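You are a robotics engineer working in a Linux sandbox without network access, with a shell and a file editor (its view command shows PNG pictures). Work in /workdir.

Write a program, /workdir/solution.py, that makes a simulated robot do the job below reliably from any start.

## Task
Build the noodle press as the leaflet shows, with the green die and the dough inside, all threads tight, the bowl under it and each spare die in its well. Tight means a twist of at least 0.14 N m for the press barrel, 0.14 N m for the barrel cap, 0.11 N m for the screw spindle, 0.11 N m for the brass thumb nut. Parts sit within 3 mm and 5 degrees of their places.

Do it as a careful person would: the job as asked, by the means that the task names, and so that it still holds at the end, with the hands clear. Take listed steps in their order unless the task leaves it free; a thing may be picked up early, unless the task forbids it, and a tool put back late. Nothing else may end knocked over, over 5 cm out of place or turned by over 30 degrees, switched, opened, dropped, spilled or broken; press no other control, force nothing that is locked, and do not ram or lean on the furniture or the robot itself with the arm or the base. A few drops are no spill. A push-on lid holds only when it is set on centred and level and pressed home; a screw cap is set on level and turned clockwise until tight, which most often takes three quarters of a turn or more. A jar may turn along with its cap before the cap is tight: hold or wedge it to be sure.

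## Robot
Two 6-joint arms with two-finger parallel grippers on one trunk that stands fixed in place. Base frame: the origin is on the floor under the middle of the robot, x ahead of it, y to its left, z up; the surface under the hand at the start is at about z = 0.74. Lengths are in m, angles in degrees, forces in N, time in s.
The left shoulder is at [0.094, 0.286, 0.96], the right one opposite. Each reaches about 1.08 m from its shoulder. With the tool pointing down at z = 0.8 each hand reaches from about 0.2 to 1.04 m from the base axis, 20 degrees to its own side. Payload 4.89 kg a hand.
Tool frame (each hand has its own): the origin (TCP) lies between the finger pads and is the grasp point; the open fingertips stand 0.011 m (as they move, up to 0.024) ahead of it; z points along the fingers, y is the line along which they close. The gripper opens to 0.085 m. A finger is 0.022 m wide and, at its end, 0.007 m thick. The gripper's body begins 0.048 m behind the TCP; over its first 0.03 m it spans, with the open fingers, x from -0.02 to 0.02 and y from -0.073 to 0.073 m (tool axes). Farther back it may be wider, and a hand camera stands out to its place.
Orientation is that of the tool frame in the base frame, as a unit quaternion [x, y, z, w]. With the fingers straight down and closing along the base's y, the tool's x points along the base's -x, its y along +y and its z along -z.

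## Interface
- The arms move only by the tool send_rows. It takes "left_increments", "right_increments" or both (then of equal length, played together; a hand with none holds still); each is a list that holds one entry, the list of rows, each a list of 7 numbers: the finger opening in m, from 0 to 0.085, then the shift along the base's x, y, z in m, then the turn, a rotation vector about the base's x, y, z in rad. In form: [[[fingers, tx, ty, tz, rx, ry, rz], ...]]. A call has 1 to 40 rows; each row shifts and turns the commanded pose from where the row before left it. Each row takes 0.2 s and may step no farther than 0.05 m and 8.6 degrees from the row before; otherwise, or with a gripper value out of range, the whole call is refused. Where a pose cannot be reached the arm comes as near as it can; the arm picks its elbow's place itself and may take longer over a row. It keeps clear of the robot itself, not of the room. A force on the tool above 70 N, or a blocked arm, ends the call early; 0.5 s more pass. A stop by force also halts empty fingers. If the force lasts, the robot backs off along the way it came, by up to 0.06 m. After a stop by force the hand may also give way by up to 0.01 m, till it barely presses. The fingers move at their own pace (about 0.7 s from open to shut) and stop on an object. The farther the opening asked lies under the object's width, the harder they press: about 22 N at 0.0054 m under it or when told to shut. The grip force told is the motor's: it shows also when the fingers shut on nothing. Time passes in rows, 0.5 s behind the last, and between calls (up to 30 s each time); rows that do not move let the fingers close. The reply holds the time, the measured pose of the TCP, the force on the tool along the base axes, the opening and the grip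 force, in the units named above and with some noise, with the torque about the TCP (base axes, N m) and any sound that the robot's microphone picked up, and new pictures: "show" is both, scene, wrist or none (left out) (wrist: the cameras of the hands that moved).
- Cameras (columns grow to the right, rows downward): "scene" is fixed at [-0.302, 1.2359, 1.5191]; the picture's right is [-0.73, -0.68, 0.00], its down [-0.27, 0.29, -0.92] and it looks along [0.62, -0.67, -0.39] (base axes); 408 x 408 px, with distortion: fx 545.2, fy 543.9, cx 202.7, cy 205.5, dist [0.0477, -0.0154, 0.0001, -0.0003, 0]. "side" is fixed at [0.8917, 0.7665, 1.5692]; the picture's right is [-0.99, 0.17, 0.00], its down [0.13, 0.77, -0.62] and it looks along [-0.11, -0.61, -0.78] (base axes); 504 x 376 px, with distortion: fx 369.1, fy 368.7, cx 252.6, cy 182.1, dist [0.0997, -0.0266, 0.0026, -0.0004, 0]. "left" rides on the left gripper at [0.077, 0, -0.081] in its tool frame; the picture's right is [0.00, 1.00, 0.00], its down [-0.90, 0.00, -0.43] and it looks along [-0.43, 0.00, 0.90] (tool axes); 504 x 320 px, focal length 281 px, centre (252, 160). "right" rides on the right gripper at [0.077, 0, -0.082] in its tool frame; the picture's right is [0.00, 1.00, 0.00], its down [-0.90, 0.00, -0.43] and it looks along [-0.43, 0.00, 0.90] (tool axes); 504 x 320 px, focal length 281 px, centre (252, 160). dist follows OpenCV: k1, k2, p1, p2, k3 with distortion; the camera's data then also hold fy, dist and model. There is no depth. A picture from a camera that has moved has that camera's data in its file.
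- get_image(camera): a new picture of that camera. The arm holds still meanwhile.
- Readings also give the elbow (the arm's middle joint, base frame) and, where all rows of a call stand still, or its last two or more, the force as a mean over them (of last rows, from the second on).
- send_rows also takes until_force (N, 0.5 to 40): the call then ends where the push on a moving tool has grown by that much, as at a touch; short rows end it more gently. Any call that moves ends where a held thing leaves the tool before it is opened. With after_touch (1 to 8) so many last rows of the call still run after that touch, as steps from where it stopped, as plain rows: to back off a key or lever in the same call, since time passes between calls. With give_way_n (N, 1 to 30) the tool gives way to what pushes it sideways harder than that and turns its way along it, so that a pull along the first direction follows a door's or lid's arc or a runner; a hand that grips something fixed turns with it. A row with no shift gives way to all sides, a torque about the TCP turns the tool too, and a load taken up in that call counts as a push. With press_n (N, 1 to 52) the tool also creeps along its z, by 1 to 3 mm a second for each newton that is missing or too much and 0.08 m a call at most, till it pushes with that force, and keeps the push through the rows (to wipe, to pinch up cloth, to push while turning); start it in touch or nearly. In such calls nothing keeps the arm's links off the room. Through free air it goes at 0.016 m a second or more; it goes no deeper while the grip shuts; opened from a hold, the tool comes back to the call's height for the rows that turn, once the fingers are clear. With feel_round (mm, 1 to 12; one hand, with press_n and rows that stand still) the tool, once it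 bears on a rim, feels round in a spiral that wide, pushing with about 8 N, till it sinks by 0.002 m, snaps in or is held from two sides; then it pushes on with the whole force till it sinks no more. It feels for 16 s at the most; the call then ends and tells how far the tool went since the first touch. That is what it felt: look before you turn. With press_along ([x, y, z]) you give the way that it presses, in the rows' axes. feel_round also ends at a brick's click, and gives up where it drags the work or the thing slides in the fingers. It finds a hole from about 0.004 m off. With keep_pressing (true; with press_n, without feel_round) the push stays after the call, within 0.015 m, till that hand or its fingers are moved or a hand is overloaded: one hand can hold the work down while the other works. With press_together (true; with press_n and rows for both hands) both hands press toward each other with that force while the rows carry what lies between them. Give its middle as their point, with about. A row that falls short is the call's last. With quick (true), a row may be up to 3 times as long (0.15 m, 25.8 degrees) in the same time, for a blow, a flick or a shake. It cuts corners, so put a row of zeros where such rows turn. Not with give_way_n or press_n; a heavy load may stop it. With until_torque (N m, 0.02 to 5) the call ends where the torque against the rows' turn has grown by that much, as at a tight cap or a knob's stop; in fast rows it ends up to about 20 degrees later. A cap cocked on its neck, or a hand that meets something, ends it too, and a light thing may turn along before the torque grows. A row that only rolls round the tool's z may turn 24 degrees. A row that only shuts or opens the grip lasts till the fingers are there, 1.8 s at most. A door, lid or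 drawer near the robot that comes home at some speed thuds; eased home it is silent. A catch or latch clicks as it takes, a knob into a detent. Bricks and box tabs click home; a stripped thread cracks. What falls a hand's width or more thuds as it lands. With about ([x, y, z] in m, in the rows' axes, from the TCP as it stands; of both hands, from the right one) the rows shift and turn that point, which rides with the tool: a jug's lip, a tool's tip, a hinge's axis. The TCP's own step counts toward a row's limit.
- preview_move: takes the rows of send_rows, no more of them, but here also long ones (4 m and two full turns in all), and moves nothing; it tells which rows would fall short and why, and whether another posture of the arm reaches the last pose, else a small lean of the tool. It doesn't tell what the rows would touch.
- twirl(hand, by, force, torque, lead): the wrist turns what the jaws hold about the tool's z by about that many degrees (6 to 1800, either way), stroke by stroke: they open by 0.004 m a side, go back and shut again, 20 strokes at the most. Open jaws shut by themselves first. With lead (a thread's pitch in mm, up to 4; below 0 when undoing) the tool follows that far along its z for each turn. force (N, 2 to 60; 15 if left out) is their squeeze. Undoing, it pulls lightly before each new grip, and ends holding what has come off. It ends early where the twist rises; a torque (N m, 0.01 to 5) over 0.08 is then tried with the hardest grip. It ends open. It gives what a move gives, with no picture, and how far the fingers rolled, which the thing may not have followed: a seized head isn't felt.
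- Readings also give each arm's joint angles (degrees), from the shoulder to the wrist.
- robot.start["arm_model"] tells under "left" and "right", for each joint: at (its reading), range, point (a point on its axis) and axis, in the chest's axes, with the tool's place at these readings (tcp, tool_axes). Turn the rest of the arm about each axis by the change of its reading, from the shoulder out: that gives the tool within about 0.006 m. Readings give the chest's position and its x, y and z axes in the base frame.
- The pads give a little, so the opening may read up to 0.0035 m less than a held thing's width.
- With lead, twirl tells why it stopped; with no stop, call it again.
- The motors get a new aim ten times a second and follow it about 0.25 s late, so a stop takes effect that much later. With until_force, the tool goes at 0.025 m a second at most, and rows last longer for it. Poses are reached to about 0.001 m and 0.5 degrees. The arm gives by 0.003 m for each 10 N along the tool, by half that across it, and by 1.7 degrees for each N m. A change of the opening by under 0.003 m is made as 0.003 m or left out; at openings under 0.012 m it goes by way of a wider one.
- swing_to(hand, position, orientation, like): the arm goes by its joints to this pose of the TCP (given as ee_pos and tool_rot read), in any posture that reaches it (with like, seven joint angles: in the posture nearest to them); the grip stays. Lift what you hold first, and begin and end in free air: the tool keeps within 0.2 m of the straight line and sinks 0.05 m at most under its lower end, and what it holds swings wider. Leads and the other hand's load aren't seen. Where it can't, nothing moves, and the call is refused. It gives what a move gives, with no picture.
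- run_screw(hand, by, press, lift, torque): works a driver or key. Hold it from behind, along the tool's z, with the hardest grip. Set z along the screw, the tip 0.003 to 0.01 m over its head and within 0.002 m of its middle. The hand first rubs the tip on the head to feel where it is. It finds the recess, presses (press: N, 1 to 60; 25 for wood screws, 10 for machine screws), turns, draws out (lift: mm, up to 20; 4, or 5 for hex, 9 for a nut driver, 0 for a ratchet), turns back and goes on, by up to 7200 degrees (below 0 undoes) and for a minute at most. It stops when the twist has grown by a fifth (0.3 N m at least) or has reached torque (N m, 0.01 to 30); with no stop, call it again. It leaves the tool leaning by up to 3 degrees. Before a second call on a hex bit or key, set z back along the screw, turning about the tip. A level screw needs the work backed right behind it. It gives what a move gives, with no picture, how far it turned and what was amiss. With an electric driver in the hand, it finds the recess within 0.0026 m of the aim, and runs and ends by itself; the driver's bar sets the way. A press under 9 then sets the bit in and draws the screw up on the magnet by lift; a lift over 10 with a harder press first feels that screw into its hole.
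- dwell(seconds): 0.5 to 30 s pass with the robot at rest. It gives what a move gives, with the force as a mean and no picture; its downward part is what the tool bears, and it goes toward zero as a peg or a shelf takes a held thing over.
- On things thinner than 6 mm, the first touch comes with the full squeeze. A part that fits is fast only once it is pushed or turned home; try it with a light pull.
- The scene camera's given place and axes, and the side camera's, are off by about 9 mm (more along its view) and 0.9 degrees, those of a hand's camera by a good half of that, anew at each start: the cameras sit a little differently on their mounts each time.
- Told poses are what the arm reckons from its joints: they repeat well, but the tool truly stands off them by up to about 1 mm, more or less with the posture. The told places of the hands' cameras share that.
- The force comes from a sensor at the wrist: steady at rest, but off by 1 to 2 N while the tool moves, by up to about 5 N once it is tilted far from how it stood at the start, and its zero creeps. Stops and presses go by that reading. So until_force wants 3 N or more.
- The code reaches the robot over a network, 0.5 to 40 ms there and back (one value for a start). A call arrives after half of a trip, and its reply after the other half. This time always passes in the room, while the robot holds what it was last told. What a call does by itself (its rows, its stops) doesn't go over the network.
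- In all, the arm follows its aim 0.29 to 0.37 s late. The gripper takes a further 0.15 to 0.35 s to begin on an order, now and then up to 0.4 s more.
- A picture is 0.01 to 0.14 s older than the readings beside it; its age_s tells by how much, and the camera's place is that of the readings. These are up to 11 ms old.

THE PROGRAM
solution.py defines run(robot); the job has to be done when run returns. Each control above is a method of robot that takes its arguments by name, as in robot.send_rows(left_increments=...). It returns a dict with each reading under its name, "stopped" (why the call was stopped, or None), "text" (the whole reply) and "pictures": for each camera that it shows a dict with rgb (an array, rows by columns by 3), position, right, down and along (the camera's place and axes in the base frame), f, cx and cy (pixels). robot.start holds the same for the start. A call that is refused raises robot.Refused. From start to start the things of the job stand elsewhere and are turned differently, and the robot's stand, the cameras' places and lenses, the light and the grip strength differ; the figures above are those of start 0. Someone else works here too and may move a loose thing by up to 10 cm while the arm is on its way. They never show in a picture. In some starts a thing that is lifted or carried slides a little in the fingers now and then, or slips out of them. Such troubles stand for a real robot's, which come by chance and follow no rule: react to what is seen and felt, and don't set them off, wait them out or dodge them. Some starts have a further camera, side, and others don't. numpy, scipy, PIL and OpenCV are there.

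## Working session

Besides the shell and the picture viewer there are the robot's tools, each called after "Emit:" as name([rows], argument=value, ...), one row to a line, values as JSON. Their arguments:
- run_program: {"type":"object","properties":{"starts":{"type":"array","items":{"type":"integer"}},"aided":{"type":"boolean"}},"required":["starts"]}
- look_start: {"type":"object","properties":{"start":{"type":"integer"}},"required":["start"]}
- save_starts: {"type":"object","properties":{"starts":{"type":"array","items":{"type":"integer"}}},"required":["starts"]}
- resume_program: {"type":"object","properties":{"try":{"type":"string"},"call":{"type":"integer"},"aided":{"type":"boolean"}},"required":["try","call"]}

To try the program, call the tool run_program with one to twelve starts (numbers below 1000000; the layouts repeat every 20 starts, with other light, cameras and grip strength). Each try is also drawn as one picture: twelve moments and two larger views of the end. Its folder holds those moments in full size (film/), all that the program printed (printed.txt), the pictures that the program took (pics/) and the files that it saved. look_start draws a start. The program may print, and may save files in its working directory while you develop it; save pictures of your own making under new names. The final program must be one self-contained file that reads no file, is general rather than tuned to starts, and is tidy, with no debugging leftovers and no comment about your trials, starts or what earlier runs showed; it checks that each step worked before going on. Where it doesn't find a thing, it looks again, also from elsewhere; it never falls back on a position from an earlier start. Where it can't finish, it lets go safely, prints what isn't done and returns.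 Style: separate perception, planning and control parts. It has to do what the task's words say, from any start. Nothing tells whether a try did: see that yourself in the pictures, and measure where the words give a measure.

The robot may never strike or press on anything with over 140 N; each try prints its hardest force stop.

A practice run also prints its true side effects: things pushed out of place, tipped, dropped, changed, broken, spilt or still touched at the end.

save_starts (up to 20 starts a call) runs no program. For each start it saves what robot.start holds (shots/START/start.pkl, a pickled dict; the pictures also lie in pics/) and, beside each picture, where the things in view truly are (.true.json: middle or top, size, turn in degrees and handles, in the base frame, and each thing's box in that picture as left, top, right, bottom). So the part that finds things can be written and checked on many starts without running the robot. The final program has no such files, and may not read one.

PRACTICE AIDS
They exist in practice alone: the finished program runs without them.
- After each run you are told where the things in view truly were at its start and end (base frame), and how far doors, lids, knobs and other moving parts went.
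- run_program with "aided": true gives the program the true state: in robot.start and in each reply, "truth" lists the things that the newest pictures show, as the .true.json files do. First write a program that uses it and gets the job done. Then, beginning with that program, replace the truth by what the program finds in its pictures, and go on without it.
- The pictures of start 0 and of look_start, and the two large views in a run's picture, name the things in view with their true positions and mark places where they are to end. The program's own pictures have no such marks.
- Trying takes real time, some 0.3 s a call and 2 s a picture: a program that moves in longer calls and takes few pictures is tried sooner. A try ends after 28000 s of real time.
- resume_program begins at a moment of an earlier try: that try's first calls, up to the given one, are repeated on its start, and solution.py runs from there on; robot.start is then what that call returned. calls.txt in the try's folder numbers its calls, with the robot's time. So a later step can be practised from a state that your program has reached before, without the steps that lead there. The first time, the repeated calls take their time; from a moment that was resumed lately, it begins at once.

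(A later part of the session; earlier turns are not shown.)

```bash
cd /workdir; cat src/80_fitter.py src/85_fitting.py src/90_job.py
```

```text
# ----------------------------------------------------------------------------
# Control: taking parts, carrying them and putting them down
# ----------------------------------------------------------------------------
class Carrier:
    def __init__(self, arms, scene, planner, lookout):
        self.arms, self.scene, self.planner, self.lookout = arms, scene, planner, lookout

    def approach(self, thing, berths):
        """Hovers over the thing until it is seen where the plan has it. Returns the leg, or None if there is none."""
        for _ in range(5):
            self.lookout.find_lost(thing, *[HOLDER] * (thing is SPINDLE))
            leg, expected = self.planner.next_leg(thing, berths), self.scene.places[thing]
            if leg is None:
                return None
            arm = self.arms.use(leg.pick.space)
            arm.jaws = leg.pick.grip.ajar
            arm.travel(arm.space.hover(leg.pick.tool(expected), arm.jaws))
            self.lookout.look(arm, thing)
            if not self.scene.lost and level_distance(expected, self.scene.places[thing]) < 3.5 * MM:
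                return leg
        raise Mishap(f'the {thing.name} is not where it seems to be')

    def reach_for(self, thing, leg):
        """Brings the open fingers from their hover to the thing. Returns the tool's pose for the grip."""
        arm, tool = self.arms.out, leg.pick.tool(self.scene.places[thing])
        arm.glide(backed(tool, min(0.03, np.linalg.norm(arm.aim[:3, 3] - tool[:3, 3]))), within=1 * MM)
        if arm.feel_toward(tool, force=5.0, stride=4 * MM):
            raise self.miss(thing, f'the fingers met something on their way to the {thing.name}')
        return tool

    def miss(self, thing, reason):
        """Draws back from a thing that is not as it was seen, so that it is looked for anew. Returns the mishap."""
        self.draw_back()
        self.scene.lose(thing)
        return Mishap(reason)

    def grasp(self, thing, leg):
        """Grips the thing and pulls it up a little. Returns whether it came along."""
        arm, grip, place, tool = self.arms.out, leg.pick.grip, self.scene.places[thing], self.reach_for(thing, leg)
        in_hand = shifted(inverse(grip.tool), (inverse(arm.pose) @ tool)[:3, 3] * [1, 0, 1])
        if not arm.shut_on(thing, grip.width):
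            arm.set_jaws(grip.ajar)
            raise self.miss(thing, f'the fingers missed the {thing.name}')
        imprint = Imprint(self.lookout.picture(arm), thing, arm.pose @ in_hand)
        arm.load, arm.grip = Load(thing, in_hand, place, imprint), grip
        return arm.lifts(0.02)

    def take(self, thing, leg):
        if not self.grasp(thing, leg):
            self.let_go(self.arms.out.load.origin)
            raise Mishap(f'the {thing.name} is stuck')

    def check_hold(self, view, berth):
        """Compares the load with its imprint. One that has slid is fit only for being put down."""
        load = self.arms.out.load
        slide = load.imprint.slide(view)
        if slide is None and load.thing.soft:
            raise Mishap(f'the {load.thing.name} left the fingers')
        if not load.slid and (slide is None or slide >= (6 if load.thing.soft else 3)):
            load.slid = True
            if berth.support:
                raise Mishap(f'the {load.thing.name} slid in the fingers')

    def hover_over(self, berth):
        """Brings the load, by sight, to where the berth's way begins. Returns the tool's poses along that way."""
        arm = self.arms.out
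        for _ in range(6):
            self.lookout.find_lost(berth.support or STAND)
            load, way = self.arms.use(arm.space).load, berth.poses(self.scene)
            stance = self.planner.stance(arm.space, load.thing, arm.grip, way, load.in_hand, arm.aim)
            if stance is None or not self.planner.admits(berth, load.thing):
                raise Mishap(f'the {load.thing.name} cannot be brought in as it is held')
            goal = stance.tool(way[0], load.in_hand)
            if separation(goal, arm.aim) < 0.01:
                arm.glide(goal)
            else:
                arm.travel(goal)
            self.check_hold(self.lookout.look(arm, berth.support), berth)
            if not self.scene.lost:
                tools = [stance.tool(place, load.in_hand) for place in berth.poses(self.scene)]
                if separation(tools[0], goal) < 2.5 * MM:
                    arm.glide(tools[0], within=0.8 * MM)
                    return tools
        raise Mishap(f'the {arm.load.thing.name} could not be lined up')

    def let_go(self, place):
        """Opens the fingers, enters the part at this place and draws back."""
        arm = self.arms.out
        self.scene.put(arm.load.thing, place)
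        arm.release(arm.grip.ajar)
        self.draw_back()

    def draw_back(self):
        arm = self.arms.out
        arm.glide(arm.space.hover(arm.aim, arm.jaws))

    def put_down(self, berth):
        """Puts the load on the table or into the holder."""
        arm = self.arms.out
        arm.load.refusals += 1
        load, tool = arm.load, self.hover_over(berth)[-1]
        lowest = tool[2, 3] - (0.01 if load.slid else 0.0 if load.thing.soft else 3 * MM)
        arm.feel_toward(raised(tool, lowest - tool[2, 3]))
        if berth.support and arm.pose[2, 3] > tool[2, 3] + 0.015:
            arm.feel_round(5, 4)
            arm.feel_toward(raised(arm.aim, lowest - arm.aim[2, 3]))
        if arm.pose[2, 3] > tool[2, 3] + (0.015 if load.slid else 5 * MM) and (berth.support or load.refusals < 3):
            raise Mishap(f'the {load.thing.name} met something before it was down')
        self.let_go(shifted(berth.poses(self.scene)[-1], (arm.pose - tool)[:3, 3] * [1, 1, 0]))

    def make_room(self, thing, berths):
        """Takes away the part that most crowds the thing or its way in."""
        other, stops = self.planner.clearing(thing, berths) or (None, None)
        leg = stops and self.approach(other, stops)
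        if not leg:
            raise Mishap(f'there is no way to bring the {thing.name} to its place')
        self.take(other, leg)
        self.put_down(leg.berth)

    def draw_stand_near(self):
        """Slides the stand by its bridge toward the robot, if the top of the press would be out of reach."""
        berth = self.planner.nearer_stand()
        leg = berth and self.approach(STAND, [berth])
        if leg and leg.berth is berth:
            arm, tool = self.arms.out, self.reach_for(STAND, leg)
            arm.set_jaws(0.0)
            arm.feel_toward(leg.pick.tool(berth.way[-1]), force=20.0, stride=2 * MM)
            arm.set_jaws(leg.pick.grip.ajar)
            self.scene.put(STAND, shifted(self.scene.places[STAND], (arm.pose - tool)[:3, 3] * [1, 1, 0]))
            self.draw_back()
            self.lookout.look(arm, STAND)

    def fetch(self, step):
        """Carries a part, by as many legs as it needs, to over its place. Returns the tool's poses on the way in."""
        for _ in range(6):
            leg = self.approach(step.thing, step.berths)
            if leg is None:
                self.make_room(step.thing, step.berths)
                continue
            self.take(step.thing, leg)
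            if leg.berth in step.berths:
                return self.hover_over(leg.berth)
            self.put_down(leg.berth)
        raise Mishap(f'the {step.thing.name} does not get to its place')

    def free_hands(self):
        """Puts down what a hand still holds. What is stuck where it is stays there."""
        for arm in self.arms.in_turn():
            if arm.load and arm.space.room([arm.aim], arm.opening, load=arm.load) < 8 * MM and not arm.lifts(0.02):
                self.lay_down()
            if arm.load:
                self.lookout.find_lost()
                self.arms.use(arm.space)
                stop = self.planner.stop_for(arm.space, arm.load, arm.grip, arm.pose[:3, 3])
                if stop is None:
                    raise Mishap(f'there is no place to put the {arm.load.thing.name} down')
                self.put_down(stop)

    def recover(self, mishap):
        """Notes a part that has left the fingers, doubts the stand after a collision, and gets the hand clear."""
        for arm in self.arms.both:
            if arm.load and not arm.holds():
                self.scene.put(arm.load.thing, arm.pose @ arm.load.in_hand)
                self.scene.lose(arm.load.thing, arm.load.origin[:3, 3])
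                arm.release(arm.grip.ajar)
        if isinstance(mishap, Collision):
            self.scene.doubt_stand()
        arm = self.arms.out
        room = arm.space.room([arm.aim], arm.opening, load=arm.load)
        if not arm.load and (isinstance(mishap, Collision) or room < 8 * MM):
            arm.feel_toward(arm.space.hover(arm.aim, arm.jaws), force=7.0, stride=5 * MM)
        if isinstance(mishap, Cornered) and room < 0.025:
            arm.feel_toward(raised(arm.aim, 0.02), force=5.0, stride=4 * MM)

    def lay_down(self):
        """Lowers what a hand still holds until it rests on whatever is under it, and lets go."""
        for arm in self.arms.in_turn():
            if arm.load:
                self.arms.out = arm
                lowest = apply(arm.pose, arm.load.surface())[:, 2].min()
                arm.feel_toward(raised(arm.aim, self.scene.table - lowest), stride=4 * MM)
                self.let_go(arm.pose @ arm.load.in_hand)


# ----------------------------------------------------------------------------
# Control: the ways in which a part goes home
# ----------------------------------------------------------------------------
class Fitter(Carrier):
    TORQUE = 0.26           # with room to spare over the twist that counts as tight

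    def __init__(self, arms, scene, planner, lookout):
        super().__init__(arms, scene, planner, lookout)
        self.tight = set()

    def foot(self):
        """The height of the load's foot over the table, in millimetres."""
        arm = self.arms.out
        return ((arm.pose @ arm.load.in_hand)[2, 3] - self.scene.table) / MM

    def lower_to(self, height, force=3.0):
        """Lowers the load until its foot is at that height or touches. Returns whether it touched."""
        arm = self.arms.out
        return arm.feel_toward(raised(arm.aim, (height - self.foot()) * MM), force)

    def set(self, step):
        """Sets a die into its recess."""
        self.fetch(step)
        if self.lower_to(step.home - 4) and self.foot() > step.home + 1.6:
            self.arms.out.feel_round(6, 4)
        if abs(self.foot() - step.home) > 2.6:
            raise Mishap(f'the {step.thing.name} does not go in')
        self.let_go(step.place(self.scene))

    def feed(self, step):
        """Lowers a part into the barrel as far as the fingers allow, sees that it is in, and lets it go."""
        self.fetch(step)
        arm, aimed_at = self.arms.out, step.place(self.scene)
        if self.lower_to(step.touch) and not step.thing.soft:
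            arm.feel_round(5, 3)
            self.lower_to(step.touch)
        self.lookout.look(arm, STAND)
        if (self.foot() > step.touch + 7 or STAND in self.scene.lost
                or level_distance(aimed_at, step.place(self.scene)) > 4 * MM):
            raise Mishap(f'the {step.thing.name} does not go in')
        self.let_go(step.place(self.scene))

    def key(self, step):
        """Lowers the wheel on to the square and turns it clockwise. It sinks as the corners come into line."""
        self.fetch(step)
        arm = self.arms.out
        self.lower_to(step.home - 3)
        if self.foot() > step.touch + 8:
            arm.feel_round(4, 3)
            self.lower_to(step.home - 3)
        for force in (4, 7, 7):
            arm.press(force)
        heights = [self.foot()]
        for _ in range(KEY_TURN // 5):
            sunk, stalled = max(step.touch, *heights) - self.foot(), self.foot() > min(heights[-2:]) - 0.2
            if sunk > 2.6 or (sunk > 1.2 and stalled) or abs(arm.felt[5]) > 0.12:
                if self.push_home(step):
                    wheel = arm.pose @ arm.load.in_hand
                    return self.let_go(pose(step.place(self.scene)[:3, 3], turn('z', bearing(wheel[:3, 0]))))
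                if abs(arm.felt[5]) > 0.12:
                    break
            heights.append(self.foot())
            arm.press(4, -5)
        raise Mishap('the wheel does not go on to its square')

    def push_home(self, step):
        """Pushes firmly and yields to the twist that the corners give. Returns whether the load is down."""
        arm = self.arms.out
        for force in (6, 9, 12, 12, 12, 12):
            if self.foot() > step.home + 2.5:
                arm.press(force, 2.5 * np.sign(arm.felt[5]) * (abs(arm.felt[5]) > 0.03))
        return self.foot() <= step.home + 2.5

    def screw(self, step):
        """Sets a part on its thread, unless it sits there already, and turns it until it is tight."""
        self.tight.discard(step.thing)
        resumed = self.regrip(step)
        turned, stopped = 0 if resumed else self.start_thread(step), ''
        arm, needed = self.arms.out, (step.touch - step.home) / step.pitch * 360
        arm.press(3)
        arm.load, arm.grip = None, None
        self.scene.put(step.thing, step.place(self.scene))
        while not stopped and turned < needed + 700:
            rolled, stopped = arm.twirl(np.clip(needed + 300 - turned, 360, 1800), step.pitch, self.TORQUE)
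            turned += max(rolled, 60)
        if 'twist' in stopped and (resumed or turned > 0.7 * needed):
            self.tight.add(step.thing)
        self.draw_back()

    def regrip(self, step):
        """Takes hold of a part that its thread holds already. Returns False if the part is elsewhere."""
        leg = step.is_near_home(self.scene) and self.approach(step.thing, step.berths)
        if not leg or leg.berth not in step.berths:
            return False
        if self.grasp(step.thing, leg):
            raise Mishap(f'the {step.thing.name} lay loose on its thread')
        return True

    def start_thread(self, step):
        """Sets a part on and turns it until it holds against a light pull. Returns how far it was turned."""
        self.fetch(step)
        arm = self.arms.out
        self.lower_to(step.touch - 4)
        if self.foot() > step.touch + 2.2:
            arm.feel_round(5, 3)
        for turned in range(30, START_TURN + 1, 30) if abs(self.foot() - step.touch) < 3.5 else ():
            arm.press(4)
            arm.press(4, -30)
            if not arm.lifts(5 * MM, force=9.0):
                return turned
            self.lower_to(step.touch - 4)
        raise Mishap(f'the {step.thing.name} does not take its thread')

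    def slide(self, step):
        """Brings the bowl in under the bridge, sets it down and pushes it against the pins."""
        if not step.is_near_home(self.scene):
            _, before, under, down = self.fetch(step)
            arm = self.arms.out
            if arm.feel_toward(before, 4.0, 4 * MM):
                raise Collision('the bowl met something before the stand')
            if arm.feel_toward(under, 4.0, 4 * MM):
                arm.glide(before)
                raise Collision('the bowl met something under the bridge')
            if not arm.feel_toward(raised(down, -5 * MM)):
                arm.glide(under)
                arm.glide(before)
                raise Collision('the bowl finds no board under it')
            self.let_go(pose([*(arm.pose @ arm.load.in_hand)[:2, 3], step.place(self.scene)[2, 3]]))
        push = self.planner.bowl_push([arm.space for arm in self.arms.in_turn()])
        if push is None:
            raise Mishap('there is no room to push the bowl home')
        arm, tools = self.arms.use(push[0]), push[1]
        arm.jaws = PUSH_OPENING
        arm.travel(raised(tools[0], 0.03))
        if arm.feel_toward(tools[0], 5.0, 4 * MM):
            raise Mishap('the fingers met something behind the bowl')
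        arm.probe(tools, 6.0)
        self.scene.put(BOWL, step.place(self.scene))
        reached = int(np.argmin([separation(tool, arm.aim) for tool in tools]))
        arm.follow(tools[max(reached - 6, 0):reached][::-1] or tools[:1])
        self.draw_back()


# ----------------------------------------------------------------------------
# The job: every step is done, checked, and tried anew if it went wrong
# ----------------------------------------------------------------------------
class Job:
    TABLE = 0.74
    ATTEMPTS = 12

    def __init__(self, robot):
        self.scene = Scene(self.TABLE)
        self.arms = Arms(robot, self.scene)
        self.lookout = Lookout(self.arms, self.scene)
        planner = Planner(self.scene, [arm.space for arm in self.arms.both])
        self.fitter = Fitter(self.arms, self.scene, planner, self.lookout)

    def build(self):
        """Follows the leaflet, then checks once more the parts that nothing holds in their places."""
        self.insist(self.lookout.begin)
        for step in STEPS:
            self.insist(self.do, step)
        for step in STEPS:
            if step.thing in (*SPARE_DIES, BOWL):
                self.scene.mounted.remove(step.thing)
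                self.insist(self.do, step)

    def insist(self, action, *arguments):
        """Tries until an action succeeds. Where it keeps failing, the stand may have been moved unnoticed."""
        for attempt in range(self.ATTEMPTS):
            try:
                self.fitter.free_hands()
                if attempt % 3 == 2:
                    self.scene.doubt_stand()
                return action(*arguments)
            except Mishap as mishap:
                print(f'Trouble: {mishap}')
                with contextlib.suppress(Mishap):
                    self.fitter.recover(mishap)
        raise Mishap('the trouble persists')

    def do(self, step):
        """Fits a part, unless it is in its place already."""
        self.lookout.find_lost(step.thing)
        if not (step.is_near_home(self.scene) and self.is_done(step)):
            self.fitter.draw_stand_near()
            getattr(self.fitter, step.fitting)(step)
            if not self.is_done(step):
                raise Mishap(f'the {step.thing.name} is not fast in its place')
        self.scene.mounted.append(step.thing)

    def is_done(self, step):
        return self.lookout.sees_home(step) and (not step.pitch or step.thing in self.fitter.tight)

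    def finish(self):
        """Leaves both hands empty and clear of the press."""
        for action in (self.fitter.free_hands, self.fitter.lay_down, lambda: self.arms.park(self.arms.out)):
            with contextlib.suppress(Mishap):
                action()


def run(robot):
    job = Job(robot)
    try:
        job.build()
    except Exception as error:
        print(f'Giving up: {error}')
    job.finish()
    undone = [step.thing.name for step in STEPS if step.thing not in job.scene.mounted]
    print('Not done: ' + ', '.join(undone) if undone else 'The noodle press is built.')
```

```bash
cd /workdir; cat src/35_fit.py src/40_search.py
```

```text
# ----------------------------------------------------------------------------
# Perception: fitting a thing's edges to pictures
# ----------------------------------------------------------------------------
class Scene:
    """Where the things are known to be. Mounted parts ride with the stand."""

    def __init__(self, table):
        self.table = table
        self.top = None
        self.places = {}
        self.mounted = []
        self.lost = {}      # for each thing that has gone astray, the points at which to look first

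    def put(self, thing, place):
        if thing is STAND and self.mounted:
            shift = place @ inverse(self.places[STAND])
            self.places.update({part: shift @ self.places[part] for part in self.mounted})
        self.places[thing] = place
        self.lost.pop(thing, None)

    def lose(self, thing, *likely):
        self.lost[thing] = [*likely, thing.middle(self.places[thing])]
        if thing not in (STAND, LEAFLET):
            del self.places[thing]

    def doubt_stand(self):
        if STAND in self.places:
            self.lose(STAND)

    def supposing(self, thing, place):
        """The scene as it would stand with a thing at another place."""
        scene = Scene(self.table)
        scene.places = {**self.places, thing: place}
        return scene

    def on_stand(self, at, height):
        return self.places[STAND] @ pose(np.array([*at, height]) * MM)

    def ground_at(self, point):
        """The stand for a point over its board, None for one over the table."""
        x, y, _ = np.abs(apply(inverse(self.places[STAND]), point))
        return STAND if x < STAND.shape.corners[:, 0].max() and y < STAND.shape.corners[:, 1].max() else None

    def group(self, thing):
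        """The shapes that move as one with a thing, each with its pose in the thing's frame."""
        riders = self.mounted if thing is STAND else []
        return [(thing.shape, np.eye(4))] + [(part.shape, inverse(self.places[STAND]) @ self.places[part])
                                             for part in riders]

    def others(self, thing):
        apart = [thing, *self.lost] + (self.mounted if thing is STAND or STAND in self.lost else [])
        return [(other.shape, place) for other, place in self.places.items() if other not in apart]


@dataclass
class Leeway:
    """How far a thing may be from where it is expected: a shift along two axes and a turn about the third."""
    shift: float
    turn: float = 0.0
    axes: np.ndarray = None
    lift: float = 0.1 * MM
    tilt: float = 0.01

    def __post_init__(self):
        self.axes = np.eye(3) if self.axes is None else self.axes

    def stiffness(self):
        spread = [self.shift, self.shift, self.lift, *np.radians([self.tilt, self.tilt, self.turn + 0.01])]
        frame = np.kron(np.eye(2), self.axes)
        return frame @ np.diag(1 / np.square(spread)) @ frame.T


def resting_leeway(thing, place, shift):
    """The leeway of a thing that rests on a level surface."""
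    return Leeway(shift, np.degrees(0.6 * shift / thing.shape.radius) if thing.period or is_tilted(place) else 0.0)


@dataclass
class Sighting:
    place: np.ndarray
    support: float      # the share of the edges in view that the pictures confirm
    seen: float         # the share of the edges that is in view, in the best picture


class Outline:
    """The edges that one view would show of a thing that is at about this place."""

    def __init__(self, view, thing, place, scene):
        self.view, self.hub = view, thing.shape.middle
        group = scene.group(thing)
        screens = [(shape, place @ relative) for shape, relative in group] + scene.others(thing)
        columns, whole = [], 0.0
        for shape, relative in group:
            points, tangents, weights = shape.visible_edges(apply(inverse(place @ relative), view.eye))
            whole += weights.sum()
            points, tangents = apply(relative, points), tangents @ relative[:3, :3].T
            world = apply(place, points)
            seen = view.shows(world)
            for screen, at in screens:
                if screen is not shape and seen.any() and self.in_line(screen, at, thing, place):
                    seen[seen] = ~screen.hides(apply(inverse(at), world[seen]), apply(inverse(at), view.eye))
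            columns.append((points[seen], tangents[seen], weights[seen]))
        self.points, self.tangents, self.weights = (np.concatenate(column) for column in zip(*columns))
        self.seen = self.weights.sum() / max(whole, 1e-6)

    def in_line(self, screen, at, thing, place):
        first, second = apply(at, screen.middle) - self.view.eye, thing.middle(place) - self.view.eye
        widths = [screen.radius / np.linalg.norm(first), thing.shape.radius / np.linalg.norm(second)]
        return np.radians(angle_between(first, second)) < np.arcsin(np.minimum(widths, 1)).sum()

    def votes(self, place, shifts):
        """How well the picture's edges agree with the outline, for each shift of the place."""
        view, every = self.view, len(self.points) // 160 + 1
        points = apply(place, self.points[::every])
        normals = view.normals(points, self.tangents[::every] @ place[:3, :3].T)
        layers = np.round(np.arctan2(normals[:, 1], normals[:, 0]) / np.pi * view.DIRECTIONS).astype(np.int32)
        local = apply(inverse(view.pose), points).astype(np.float32)
        moves = (shifts @ view.pose[:3, :3]).astype(np.float32)
        scale = view.focal / np.maximum(local[:, 2] + moves[:, 2:], 0.01)
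        columns, rows = (np.clip((local[:, k] + moves[:, k, None]) * scale + float(view.centre[k] + 0.5),
                                 0, int(view.size[k] - 1)).astype(np.int32) for k in (0, 1))
        return view.edge_maps[layers % view.DIRECTIONS, rows, columns] @ (every * self.weights[::every])

    def match(self, place, reach):
        """Finds the picture's edge beside every point, at most reach pixels away."""
        points = apply(place, self.points)
        pixels = self.view.project(points)
        self.normals = self.view.normals(points, self.tangents @ place[:3, :3].T)
        offsets = steps(reach + 0.5, 0.25)
        probes = (pixels[:, None] + offsets[:, None] * self.normals[:, None]).astype(np.float32)
        profiles = cv2.remap(self.view.image, probes[..., 0], probes[..., 1], cv2.INTER_CUBIC,
                             borderMode=cv2.BORDER_REPLICATE)
        slopes, offsets = np.linalg.norm(profiles[:, 4:] - profiles[:, :-4], axis=2), offsets[2:-2]
        best = (slopes * np.exp(-0.5 * (offsets / reach) ** 2)).argmax(axis=1)
        strength = slopes[np.arange(len(best)), best] * (best > 0) * (best < len(offsets) - 1)
        self.found = pixels + offsets[best, None] * self.normals
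        self.clarity = strength ** 2 / (strength ** 2 + 8 ** 2)

    def equations(self, place, tolerance):
        """The matches' misses and weights, and how the misses follow a twist of the thing and of the camera."""
        view, world = self.view, apply(place, self.points)
        local = apply(inverse(view.pose), world)
        misses = np.sum(self.normals * (self.found - view.pixels(local)), axis=1)
        weights = self.weights * self.clarity / (1 + (misses / tolerance) ** 2)
        inward = -np.sum(self.normals * local[:, :2], axis=1) / local[:, 2]
        by_local = np.c_[self.normals, inward] * view.focal / local[:, 2:]
        by_world = by_local @ view.pose[:3, :3].T
        by_thing = np.c_[by_world, np.cross(world - apply(place, self.hub), by_world)]
        return misses, weights, by_thing, -np.c_[by_local, np.cross(local, by_local)]


def nudged(thing, place, step):
    return shifted(turned_about(place, thing.middle(place), twist(step)[:3, :3]), step[:3])


def outlines_of(views, thing, place, scene):
    outlines = [Outline(view, thing, place, scene) for view in views]
    return [outline for outline in outlines if len(outline.points) >= 8]


def support_of(outlines, place):
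    for outline in outlines:
        outline.match(place, 2.0)
    confirmed = sum(outline.equations(place, 1.0)[1].sum() for outline in outlines)
    return confirmed / max(sum(outline.weights.sum() for outline in outlines), 1e-6)


def align(views, thing, guess, scene, leeway):
    """The place within the leeway at which the outline gathers the most votes."""
    pixel = min(np.linalg.norm(thing.middle(guess) - view.eye) / view.focal for view in views)
    reach = steps(leeway.shift, max(1.5 * pixel, leeway.shift / 14))
    lifts = steps(leeway.lift, 4 * MM) if leeway.lift > 2 * MM else [0.0]
    shifts = lattice(reach, reach, lifts) @ leeway.axes.T
    outlines, best, most = outlines_of(views, thing, guess, scene), guess, 0.0
    for angle in steps(leeway.turn, np.degrees(2.5 * pixel / thing.shape.radius)) if outlines else ():
        place = turned_about(guess, thing.middle(guess), turn(leeway.axes[:, 2], angle))
        votes = sum(outline.votes(place, shifts) for outline in outlines)
        if votes.max() > most:
            best, most = shifted(place, shifts[votes.argmax()]), votes.max()
    return best


def locate(views, thing, guess, scene, leeway):
    """Fits a thing near the guess: first by votes, then by least squares on the matched edges."""
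    place = align(views, thing, guess, scene, leeway)
    stiffness, total = leeway.stiffness(), np.zeros(6)
    for reaches in ((3.0, 2.5), (2.0, 1.5, 1.5)):
        outlines = outlines_of(views, thing, place, scene)
        if not outlines:
            return Sighting(place, 0.0, 0.0)
        for reach in reaches:
            normal, pull = stiffness.copy(), -stiffness @ total
            for outline in outlines:
                outline.match(place, reach)
                misses, weights, by_thing, _ = outline.equations(place, 0.4 * reach)
                normal += by_thing.T @ (weights[:, None] * by_thing) / EDGE_REDUNDANCY
                pull += by_thing.T @ (weights * misses) / EDGE_REDUNDANCY
            step = np.linalg.solve(normal, pull)
            place, total = nudged(thing, place, step), total + step
    return Sighting(place, support_of(outlines, place), max(outline.seen for outline in outlines))


EDGE_REDUNDANCY = 4.0


def calibrate(camera, views, scene):
    """Finds the camera's mount and the stand's place from views all round the stand. Returns the worst support."""
    place = scene.places[STAND]
    outlines = []
    for view in views:
        own = locate([view], STAND, place, scene, Leeway(0.024, 2.5, lift=0.024, tilt=1.0)).place
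        for outline in outlines_of([view], STAND, own, scene):
            outline.match(own, 2.0)
            outlines.append(outline)
    stiffness = np.diag(1 / np.square([0.05, 0.05, 1e-5, 1e-5, 1e-5, 0.1, 0.005, 0.005, 0.005, 0.01, 0.01, 0.01]))
    total = np.zeros(12)
    for tolerance in (30, 10, 4, 2, 1.2, 1.0, 0.8, 0.6, 0.6):
        normal, pull = stiffness.copy(), -stiffness @ total
        for outline in outlines:
            if tolerance < 2:
                outline.match(place, 2.5 * tolerance)
            misses, weights, by_thing, by_mount = outline.equations(place, tolerance)
            slopes = np.c_[by_thing, by_mount]
            normal += slopes.T @ (weights[:, None] * slopes) / EDGE_REDUNDANCY
            pull += slopes.T @ (weights * misses) / EDGE_REDUNDANCY
        step = np.linalg.solve(normal, pull)
        place, camera.mount, total = nudged(STAND, place, step[:6]), camera.mount @ twist(step[6:]), total + step
    return place, [support_of([outline], place) for outline in outlines]


# ----------------------------------------------------------------------------
# Perception: searching the table for a thing
# ----------------------------------------------------------------------------
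MAP_CELL = 3 * MM
MAP_CORNER = np.array([0.2, -0.75])
MAP_SIZE = (350, 500)


def resting_pose(thing, posture, yaw=0.0):
    """How a thing rests on a level surface at z = 0, its middle over the origin. The spindle stands in its holder."""
    foot = HOLDER_FLOOR if thing is SPINDLE else 0.0
    tilt, height = {'upright': (0, foot), 'flipped': (180, thing.height), 'lying': thing.lying}[posture]
    place = pose(height * UP, turn('z', yaw) @ turn('y', tilt))
    return shifted(place, -apply(place, thing.mark.middle) * [1, 1, 0])


def unexplained(view, thing, scene, ground=None):
    """The pixels that show neither the fingers nor a known thing other than this one and its ground."""
    mask, ground = np.zeros_like(view.free), ground or (HOLDER if thing is SPINDLE else None)
    for shape, place in scene.others(thing):
        if not (ground and shape is ground.shape):
            mask |= view.silhouette(shape.hulls, place)
    return view.free & (1 - grown(mask, 1))


def colour_map(views, masks, colours, height):
    """How much every cell of a level plane shows the colours, as a mean over the views."""
    total, weight = np.zeros((2, *MAP_SIZE[::-1]), np.float32)
    cells = np.array([[MAP_CELL, 0, MAP_CORNER[0]], [0, MAP_CELL, MAP_CORNER[1]], [0, 0, height], [0, 0, 1]])
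    for view, mask in zip(views, masks):
        lens = np.array([[view.focal, 0, view.centre[0]], [0, view.focal, view.centre[1]], [0, 0, 1]])
        to_pixels = lens @ (inverse(view.pose) @ cells)[:3]
        trust = mask * view.steepness ** 6 * (view.steepness > 0.5)
        ahead = (np.arange(MAP_SIZE[0]) * to_pixels[2, 0] + np.arange(MAP_SIZE[1])[:, None] * to_pixels[2, 1]
                 + to_pixels[2, 2]) > 0
        for layer, source in ((total, trust * view.share(colours)), (weight, trust)):
            layer += ahead * cv2.warpPerspective(source, to_pixels, MAP_SIZE,
                                                 flags=cv2.INTER_LINEAR | cv2.WARP_INVERSE_MAP)
    return total / (weight + 0.002)


def table_top(views, height):
    """The cells of the map that lie on the table: the hull of the largest wooden area."""
    wood = (colour_map(views, [view.free for view in views], ('wood',), height) > 0.6).astype(np.uint8)
    _, labels, areas, _ = cv2.connectedComponentsWithStats(cv2.erode(wood, np.ones((5, 5), np.uint8)))
    top = np.zeros_like(wood)
    paint(top, np.argwhere(labels == 1 + areas[1:, cv2.CC_STAT_AREA].argmax())[:, ::-1])
    return top


def footprint_kernel(points):
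    """Weights that reward a colour on the points' footprint and count against it just outside."""
    reach = int(np.abs(points[:, :2]).max() / MAP_CELL) + 6
    inside = np.zeros((2 * reach + 1,) * 2, np.uint8)
    columns, rows = np.round(points[:, :2] / MAP_CELL).astype(int).T + reach
    inside[rows, columns] = 1
    inside = cv2.morphologyEx(inside, cv2.MORPH_CLOSE, np.ones((3, 3), np.uint8))
    ring = grown(inside, 4) - grown(inside, 1)
    return (inside / inside.sum() - 0.7 * ring / ring.sum()).astype(np.float32)


def candidates(views, masks, thing, posture, level, region):
    """The places at which the colours in the views suggest the thing, the likeliest first."""
    mark = thing.mark
    period = 360 if posture == 'lying' else thing.period
    spacing = 6 if mark.radius > 0.1 else 12
    rests = [raised(resting_pose(thing, posture, yaw), level) for yaw in np.arange(0, max(period, 1), spacing)]
    height = np.percentile(apply(rests[0], mark.filling)[:, 2], 70)
    colour = colour_map(views, masks, thing.colours, height)
    fits = np.array([cv2.filter2D(colour, -1, footprint_kernel(apply(rest, mark.filling)),
                                  borderType=cv2.BORDER_REPLICATE) for rest in rests])
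    best = fits.max(axis=0) * region
    while best.max() > 0.18:
        row, column = np.unravel_index(best.argmax(), best.shape)
        cv2.circle(best, (int(column), int(row)), int(0.5 * thing.shape.radius / MAP_CELL) + 2, 0, -1)
        yield shifted(rests[fits[:, row, column].argmax()], [*(MAP_CORNER + MAP_CELL * np.array([column, row])), 0])


def colour_agreement(views, masks, thing, place, scene):
    """How well the thing's colours fill its outline at this place, less how far they spill over it."""
    inner, outer = [np.zeros(0)], [np.zeros(1)]
    for view, mask in zip(views, masks):
        for rider, relative in scene.group(thing)[1:]:
            mask = mask & (1 - view.silhouette(rider.hulls, place @ relative))
        share = view.share(thing.colours)
        cells = view.cells(view.project(apply(place, thing.mark.filling)))
        inner.append(share[cells][mask[cells] > 0])
        silhouette = view.silhouette(thing.shape.hulls, place)
        outer.append(share[(grown(silhouette, 6) > grown(silhouette, 2)) & (mask > 0)])
    inner, outer = np.concatenate(inner), np.concatenate(outer)
    return float(inner.mean() - 1.5 * outer.mean()) if len(inner) else 0.0


def colour_fill(view, thing, place, scene):
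    """The share of the thing's colours in the pixels that would show it at this place, past all other things."""
    points = apply(place, thing.shape.filling[::11])
    points = points[view.shows(points)]
    for screen, at in scene.others(thing):
        points = points[~screen.hides(apply(inverse(at), points), apply(inverse(at), view.eye))]
    return float(view.share(thing.colours)[view.cells(view.project(points))].sum() / max(len(points), 1))


def best_views(views, masks, thing, place, count):
    """The views that show the most of a thing from nearest by."""
    points = apply(place, thing.mark.filling[::7])
    worth = [mask[view.cells(view.project(points))].mean() ** 2 / np.linalg.norm(thing.middle(place) - view.eye) ** 2
             for view, mask in zip(views, masks)]
    chosen = [i for i in np.argsort(worth)[::-1][:count] if worth[i] > 0.2 * max(worth)]
    return [views[i] for i in chosen], [masks[i] for i in chosen]


def level_of(ground, scene):
    """The height of the table or, given the stand, of its board, and the cells of the map that it covers."""
    if ground is None:
        return scene.table, cv2.erode(scene.top, np.ones((11, 11), np.uint8), borderValue=0)
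    corners, region = apply(scene.places[ground], ground.shape.hulls[0]), np.zeros_like(scene.top)
    paint(region, (corners[:, :2] - MAP_CORNER) / MAP_CELL)
    return corners[:, 2].max(), region


@dataclass(order=True)
class Find:
    """A place at which a thing may be, and how much its colours and edges speak for it."""
    score: float = 0.0
    place: np.ndarray = field(default=None, compare=False)


def judge(views, masks, thing, guess, scene):
    """Fits a thing that rests on a level near a guess. Once measured, the stand is not tried the other way round."""
    calibrated = all(view.camera.calibrated for view in views)
    measured = thing is STAND and calibrated
    views, masks = best_views(views, masks, thing, guess, 3 if calibrated else 1)
    if not views or (measured and guess[:3, 0] @ scene.places[STAND][:3, 0] < 0):
        return Find(0.0, guess)
    turning = 45 if thing.period == 90 else 12 if thing.period or is_tilted(guess) else 0
    leeway = Leeway(max(0.009, 0.16 * thing.shape.radius), turning, lift=0.0005 if calibrated else 0.012)
    sighting = locate(views, thing, guess, scene, leeway)
    colour = colour_agreement(views, masks, thing, sighting.place, scene)
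    return Find(sighting.support * max(colour, 0) * min(1.0, sighting.seen / (0.25 if measured else 0.5)),
                sighting.place)


def search(views, thing, scene, postures, ground=None):
    """All that the pictures suggest of a thing that rests on the table or on the stand's board."""
    masks = [unexplained(view, thing, scene, ground) for view in views]
    finds = [Find()]
    for posture in postures:
        for rank, place in zip(range(12), candidates(views, masks, thing, posture, *level_of(ground, scene))):
            if rank >= 4 and max(finds).score > 0.45:
                break
            for yaw in (0, 180) if posture == 'lying' or thing.period == 360 else (0,):
                guess = turned_about(place, apply(place, thing.mark.middle), turn('z', yaw))
                finds.append(judge(views, masks, thing, guess, scene))
    return finds


def attitudes(thing):
    """Rotations that cover the ways in which a thing can lean, closer together for a large one."""
    spacing = min(18.0, np.degrees(9 * MM / thing.shape.radius))
    for tilt in np.linspace(0, thing.steepest, round(thing.steepest / spacing) + 1):
        for yaw in np.linspace(0, 360, int(360 * np.sin(np.radians(tilt)) / spacing) + 1, endpoint=False):
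            for spin in np.arange(0, max(thing.period, 1), 15):
                yield turn('z', yaw) @ turn('y', tilt) @ turn('z', spin - yaw)


def leaning_guesses(views, thing, scene, near):
    """For every attitude, the place near a point at which the outline gathers the most votes."""
    across = steps(7 * MM + thing.shape.radius / 4, 3 * MM)
    shifts = lattice(across, across, np.arange(-21, 31, 3) * MM)
    for rotation in attitudes(thing):
        guess = pose(near - rotation @ thing.shape.middle, rotation)
        if outlines := outlines_of(views, thing, guess, scene):
            votes = sum(outline.votes(guess, shifts) for outline in outlines)
            length = sum(outline.weights.sum() for outline in outlines)
            yield Find(votes.max() / length ** 0.75, shifted(guess, shifts[votes.argmax()]))


def refine(views, masks, thing, guess, scene, leeway):
    """Fits a thing to close views. These tell more by their edges than by their colours."""
    for _ in range(3):
        sighting = locate(views, thing, guess, scene, leeway)
        guess = sighting.place
    colour = colour_agreement(views, masks, thing, guess, scene)
    return Find(sighting.support * np.sqrt(max(colour, 0)) * min(1.0, sighting.seen / 0.5), guess)


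def examine(views, thing, scene, near):
    """Fits a thing near a point in any attitude. It is taken to rest on a level if that fits nearly as well."""
    masks = [unexplained(view, thing, scene, scene.ground_at(near)) for view in views]
    guesses = sorted(leaning_guesses(views, thing, scene, near), reverse=True)[:8]
    if not guesses:
        return Find()
    free = Leeway(2 * MM, 5, lift=2 * MM, tilt=8)
    leaning = max(refine(views, masks, thing, guess.place, scene, free) for guess in guesses)
    middle, yaw = thing.middle(leaning.place), bearing(leaning.place[:3, 0 if thing.period else 2])
    level = level_of(scene.ground_at(middle), scene)[0]
    rests = [shifted(resting_pose(thing, posture, yaw + turned), [*middle[:2], level])
             for posture in thing.postures for turned in ((0, 180) if posture == 'lying' else (0,))]
    resting = max(refine(views, masks, thing, rest, scene, resting_leeway(thing, rest, 4 * MM)) for rest in rests)
    return resting if resting.score > 0.75 * leaning.score else leaning


def find_leaflet(views, scene):
    """The leaflet faces the robot: it is a wide block that is not wood, with wood before it and at its sides."""
    masks = [unexplained(view, LEAFLET, scene) for view in views]
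    wood = colour_map(views, masks, ('wood',), scene.table)
    other = colour_map(views, masks, [colour for colour in HUES if colour != 'wood'], scene.table) * scene.top
    across, cell = steps(0.2, 0.01), MAP_CELL
    areas = [(other, lattice(across, np.arange(0.005, 0.09, 0.01))),
             (wood, lattice(across, np.arange(-0.035, 0, 0.01))),
             (wood, lattice([-0.24, -0.22, 0.22, 0.24], [-0.005, 0.005, 0.015]))]
    guess, best = None, 0.0
    for yaw in -90 + steps(45, 3):
        fit = 0
        for colour, points in areas:
            kernel = np.zeros((171, 171), np.float32)
            columns, rows = np.round(points @ turn('z', yaw)[:2, :2].T / cell).astype(int).T + 85
            kernel[rows, columns] = 1 / len(points)
            fit = fit + cv2.filter2D(colour, -1, kernel, borderType=cv2.BORDER_CONSTANT) / len(areas)
        if fit.max() > best:
            row, column = np.unravel_index(fit.argmax(), fit.shape)
            guess, best = pose([*(MAP_CORNER + cell * np.array([column, row])), scene.table], turn('z', yaw)), fit.max()
    return Find(float(best) - 0.4, locate(views, LEAFLET, guess, scene, Leeway(0.03, 4.0)).place)
```

```bash
cd /workdir; ls runs/053_start238; cat tools/brief.py; grep -n -i "dough" runs/053_start238/log.txt | cut -c1-220 | head -60
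```

```text
calls.txt
film
film.png
log.txt
pics
printed.txt
rec.pkl
solution.py
import sys,re
# usage: brief.py log [from_call] [to_call]
f=sys.argv[1]; a=int(sys.argv[2]) if len(sys.argv)>2 else 0; b=int(sys.argv[3]) if len(sys.argv)>3 else 9999
cur=''
for l in open(f):
    m=re.match(r'\[(\d+)\]',l)
    n=int(m.group(1)) if m else a
    if '>> do ' in l: cur=l.split('>> do ')[1].split(' t=')[0]
    if not a<=n<=b: continue
    l=l.rstrip().replace('send_rows ','').replace('the force on the tool changed by as much as was asked','TOUCH').replace('until_force','uf').replace('(right hand)','').replace('(left hand)','')
    l=re.sub(r'; the commanded pose.*','',l); l=re.sub(r'\s+',' ',l)
    if 'locate' in l and cur not in l and 'stand' not in l and 'holder' not in l: continue
    if ' pic ' in l or ' miss ' in l: continue
    print(l[:190])
101:[57]    search dough score 0.72 [617.3 144.4 739.9] err[ 0.3 -0.6 -0.1] tilt 0/0
425:[219]    locate dough sup 0.84 seen 1.00 moved [-0.8 -0.2  0. ] 0.0° err[-0.5 -0.8 -0.1] tilt 0/0
459:[238] >> do dough t=687
463:[240]    locate dough sup 0.83 seen 1.00 moved [-1.   0.2  0. ] 0.0° err[-0.6 -0.4 -0.1] tilt 0/0
464:[240] >> take dough  t=691
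486:[255] PRINT Trouble: the dough left the fingers
491:[257] >> do dough t=709
492:[257] >> find dough t=709
493:[257] >> sees_home dough t=709
496:[258]    locate dough sup 0.22 seen 0.48 moved [ 1.   0.  12.8] 0.0° err[ -3.7   2.3 -48.2] tilt 0/47
502:[260]    locate dough sup 0.22 seen 1.00 moved [-1.2  1.2 -9.7] 0.0° err[ -5.8   3.3 -70.7] tilt 0/47
508:[262]    locate dough sup 0.16 seen 1.00 moved [-0.9  0.8  1.4] 0.0° err[ -5.4   2.9 -59.6] tilt 0/47
513:[264]    locate dough sup 0.29 seen 1.00 moved [ -1.1   1.1 -11.3] 0.0° err[ -5.5   3.  -72.3] tilt 0/47
517:[266]    search dough score 0.00 
518:[266]    search dough score 0.00 
522:[268]    search dough score 0.00 
523:[268]    search dough score 0.00 
527:[270]    search dough score 0.03 [312.8 156.  740. ] err[-451.2  263.  -170. ] tilt 0/47
528:[270]    search dough score 0.00 
532:[272]    search dough score 0.03 [1016.   -52.2  740. ] err[ 252.    54.8 -170. ] tilt 0/47
533:[272]    search dough score 0.00 
572:[297]    search dough score 0.07 [ 858.1 -766.6  757.2] err[  95.2 -638.6 -173.8] tilt 90/47
573:[297]    search dough score 0.00 
612:[322]    search dough score 0.03 [ 377.8 -730.3  740. ] err[-386.2 -623.3 -170. ] tilt 0/47
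613:[322]    search dough score 0.00 
614:[322] >> sees_home dough t=803
627:[327]    locate dough sup 0.25 seen 1.00 moved [ -1.    1.1 -11.4] 0.0° err[ -5.8   3.  -72.4] tilt 0/47
633:[329]    locate dough sup 0.27 seen 1.00 moved [-1.1 -0.1 -9.6] 0.0° err[ -5.6   1.8 -70.5] tilt 0/47
638:[331]    locate dough sup 0.17 seen 1.00 moved [-1.1 -1.  -9.8] 0.0° err[ -6.    1.  -70.8] tilt 0/47
639:[331]    search dough score 0.03 [ 377.8 -730.3  740. ] err[-386.2 -623.3 -170. ] tilt 0/47
640:[331] PRINT Trouble: the dough is nowhere to be seen
642:[331] >> do dough t=819
648:[333] >> find dough t=825
649:[333] >> sees_home dough t=825
653:[334]    locate dough sup 0.39 seen 0.76 moved [-1.3 -0.1 -4.4] 0.0° err[ -6.1   2.2 -65.4] tilt 0/47
659:[336]    locate dough sup 0.29 seen 1.00 moved [ -1.2   0.1 -15.2] 0.0° err[ -5.7   2.2 -76.2] tilt 0/47
665:[338]    locate dough sup 0.18 seen 1.00 moved [-0.9 -0.   1.8] 0.0° err[ -5.6   2.3 -59.2] tilt 0/47
670:[340]    locate dough sup 0.14 seen 1.00 moved [ -1.1  -0.8 -12.3] 0.0° err[ -5.9   1.1 -73.3] tilt 0/47
674:[342]    search dough score 0.00 
675:[342]    search dough score 0.00 
679:[344]    search dough score 0.00 
680:[344]    search dough score 0.00 
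684:[346]    search dough score 0.02 [920.3 111.3 740. ] err[ 156.3  218.3 -170. ] tilt 0/47
685:[346]    search dough score 0.00 
689:[348]    search dough score 0.03 [1044.8  -48.8  757.2] err[ 259.9   55.5 -173.8] tilt 90/47
690:[348]    search dough score 0.00 
729:[373]    search dough score 0.03 [467.3 536.9 740. ] err[-296.7  643.9 -170. ] tilt 0/47
730:[373]    search dough score 0.00 
769:[398]    search dough score 0.02 [1023.2  -51.3  740. ] err[-109.8  -85.3    4. ] tilt 0/90
770:[398]    search dough score 0.00 
771:[398] >> sees_home dough t=926
786:[403]    locate dough sup 0.87 seen 1.00 moved [-0.   0.1 -9.7] 0.0° err[-373.7 -138.4  103.3] tilt 0/90
787:[403] >> sees_home dough t=936
791:[404]    locate dough sup 0.88 seen 1.00 moved [-0.1  0.  -7.9] 0.0° err[-373.7 -138.5  105.1] tilt 0/90
```

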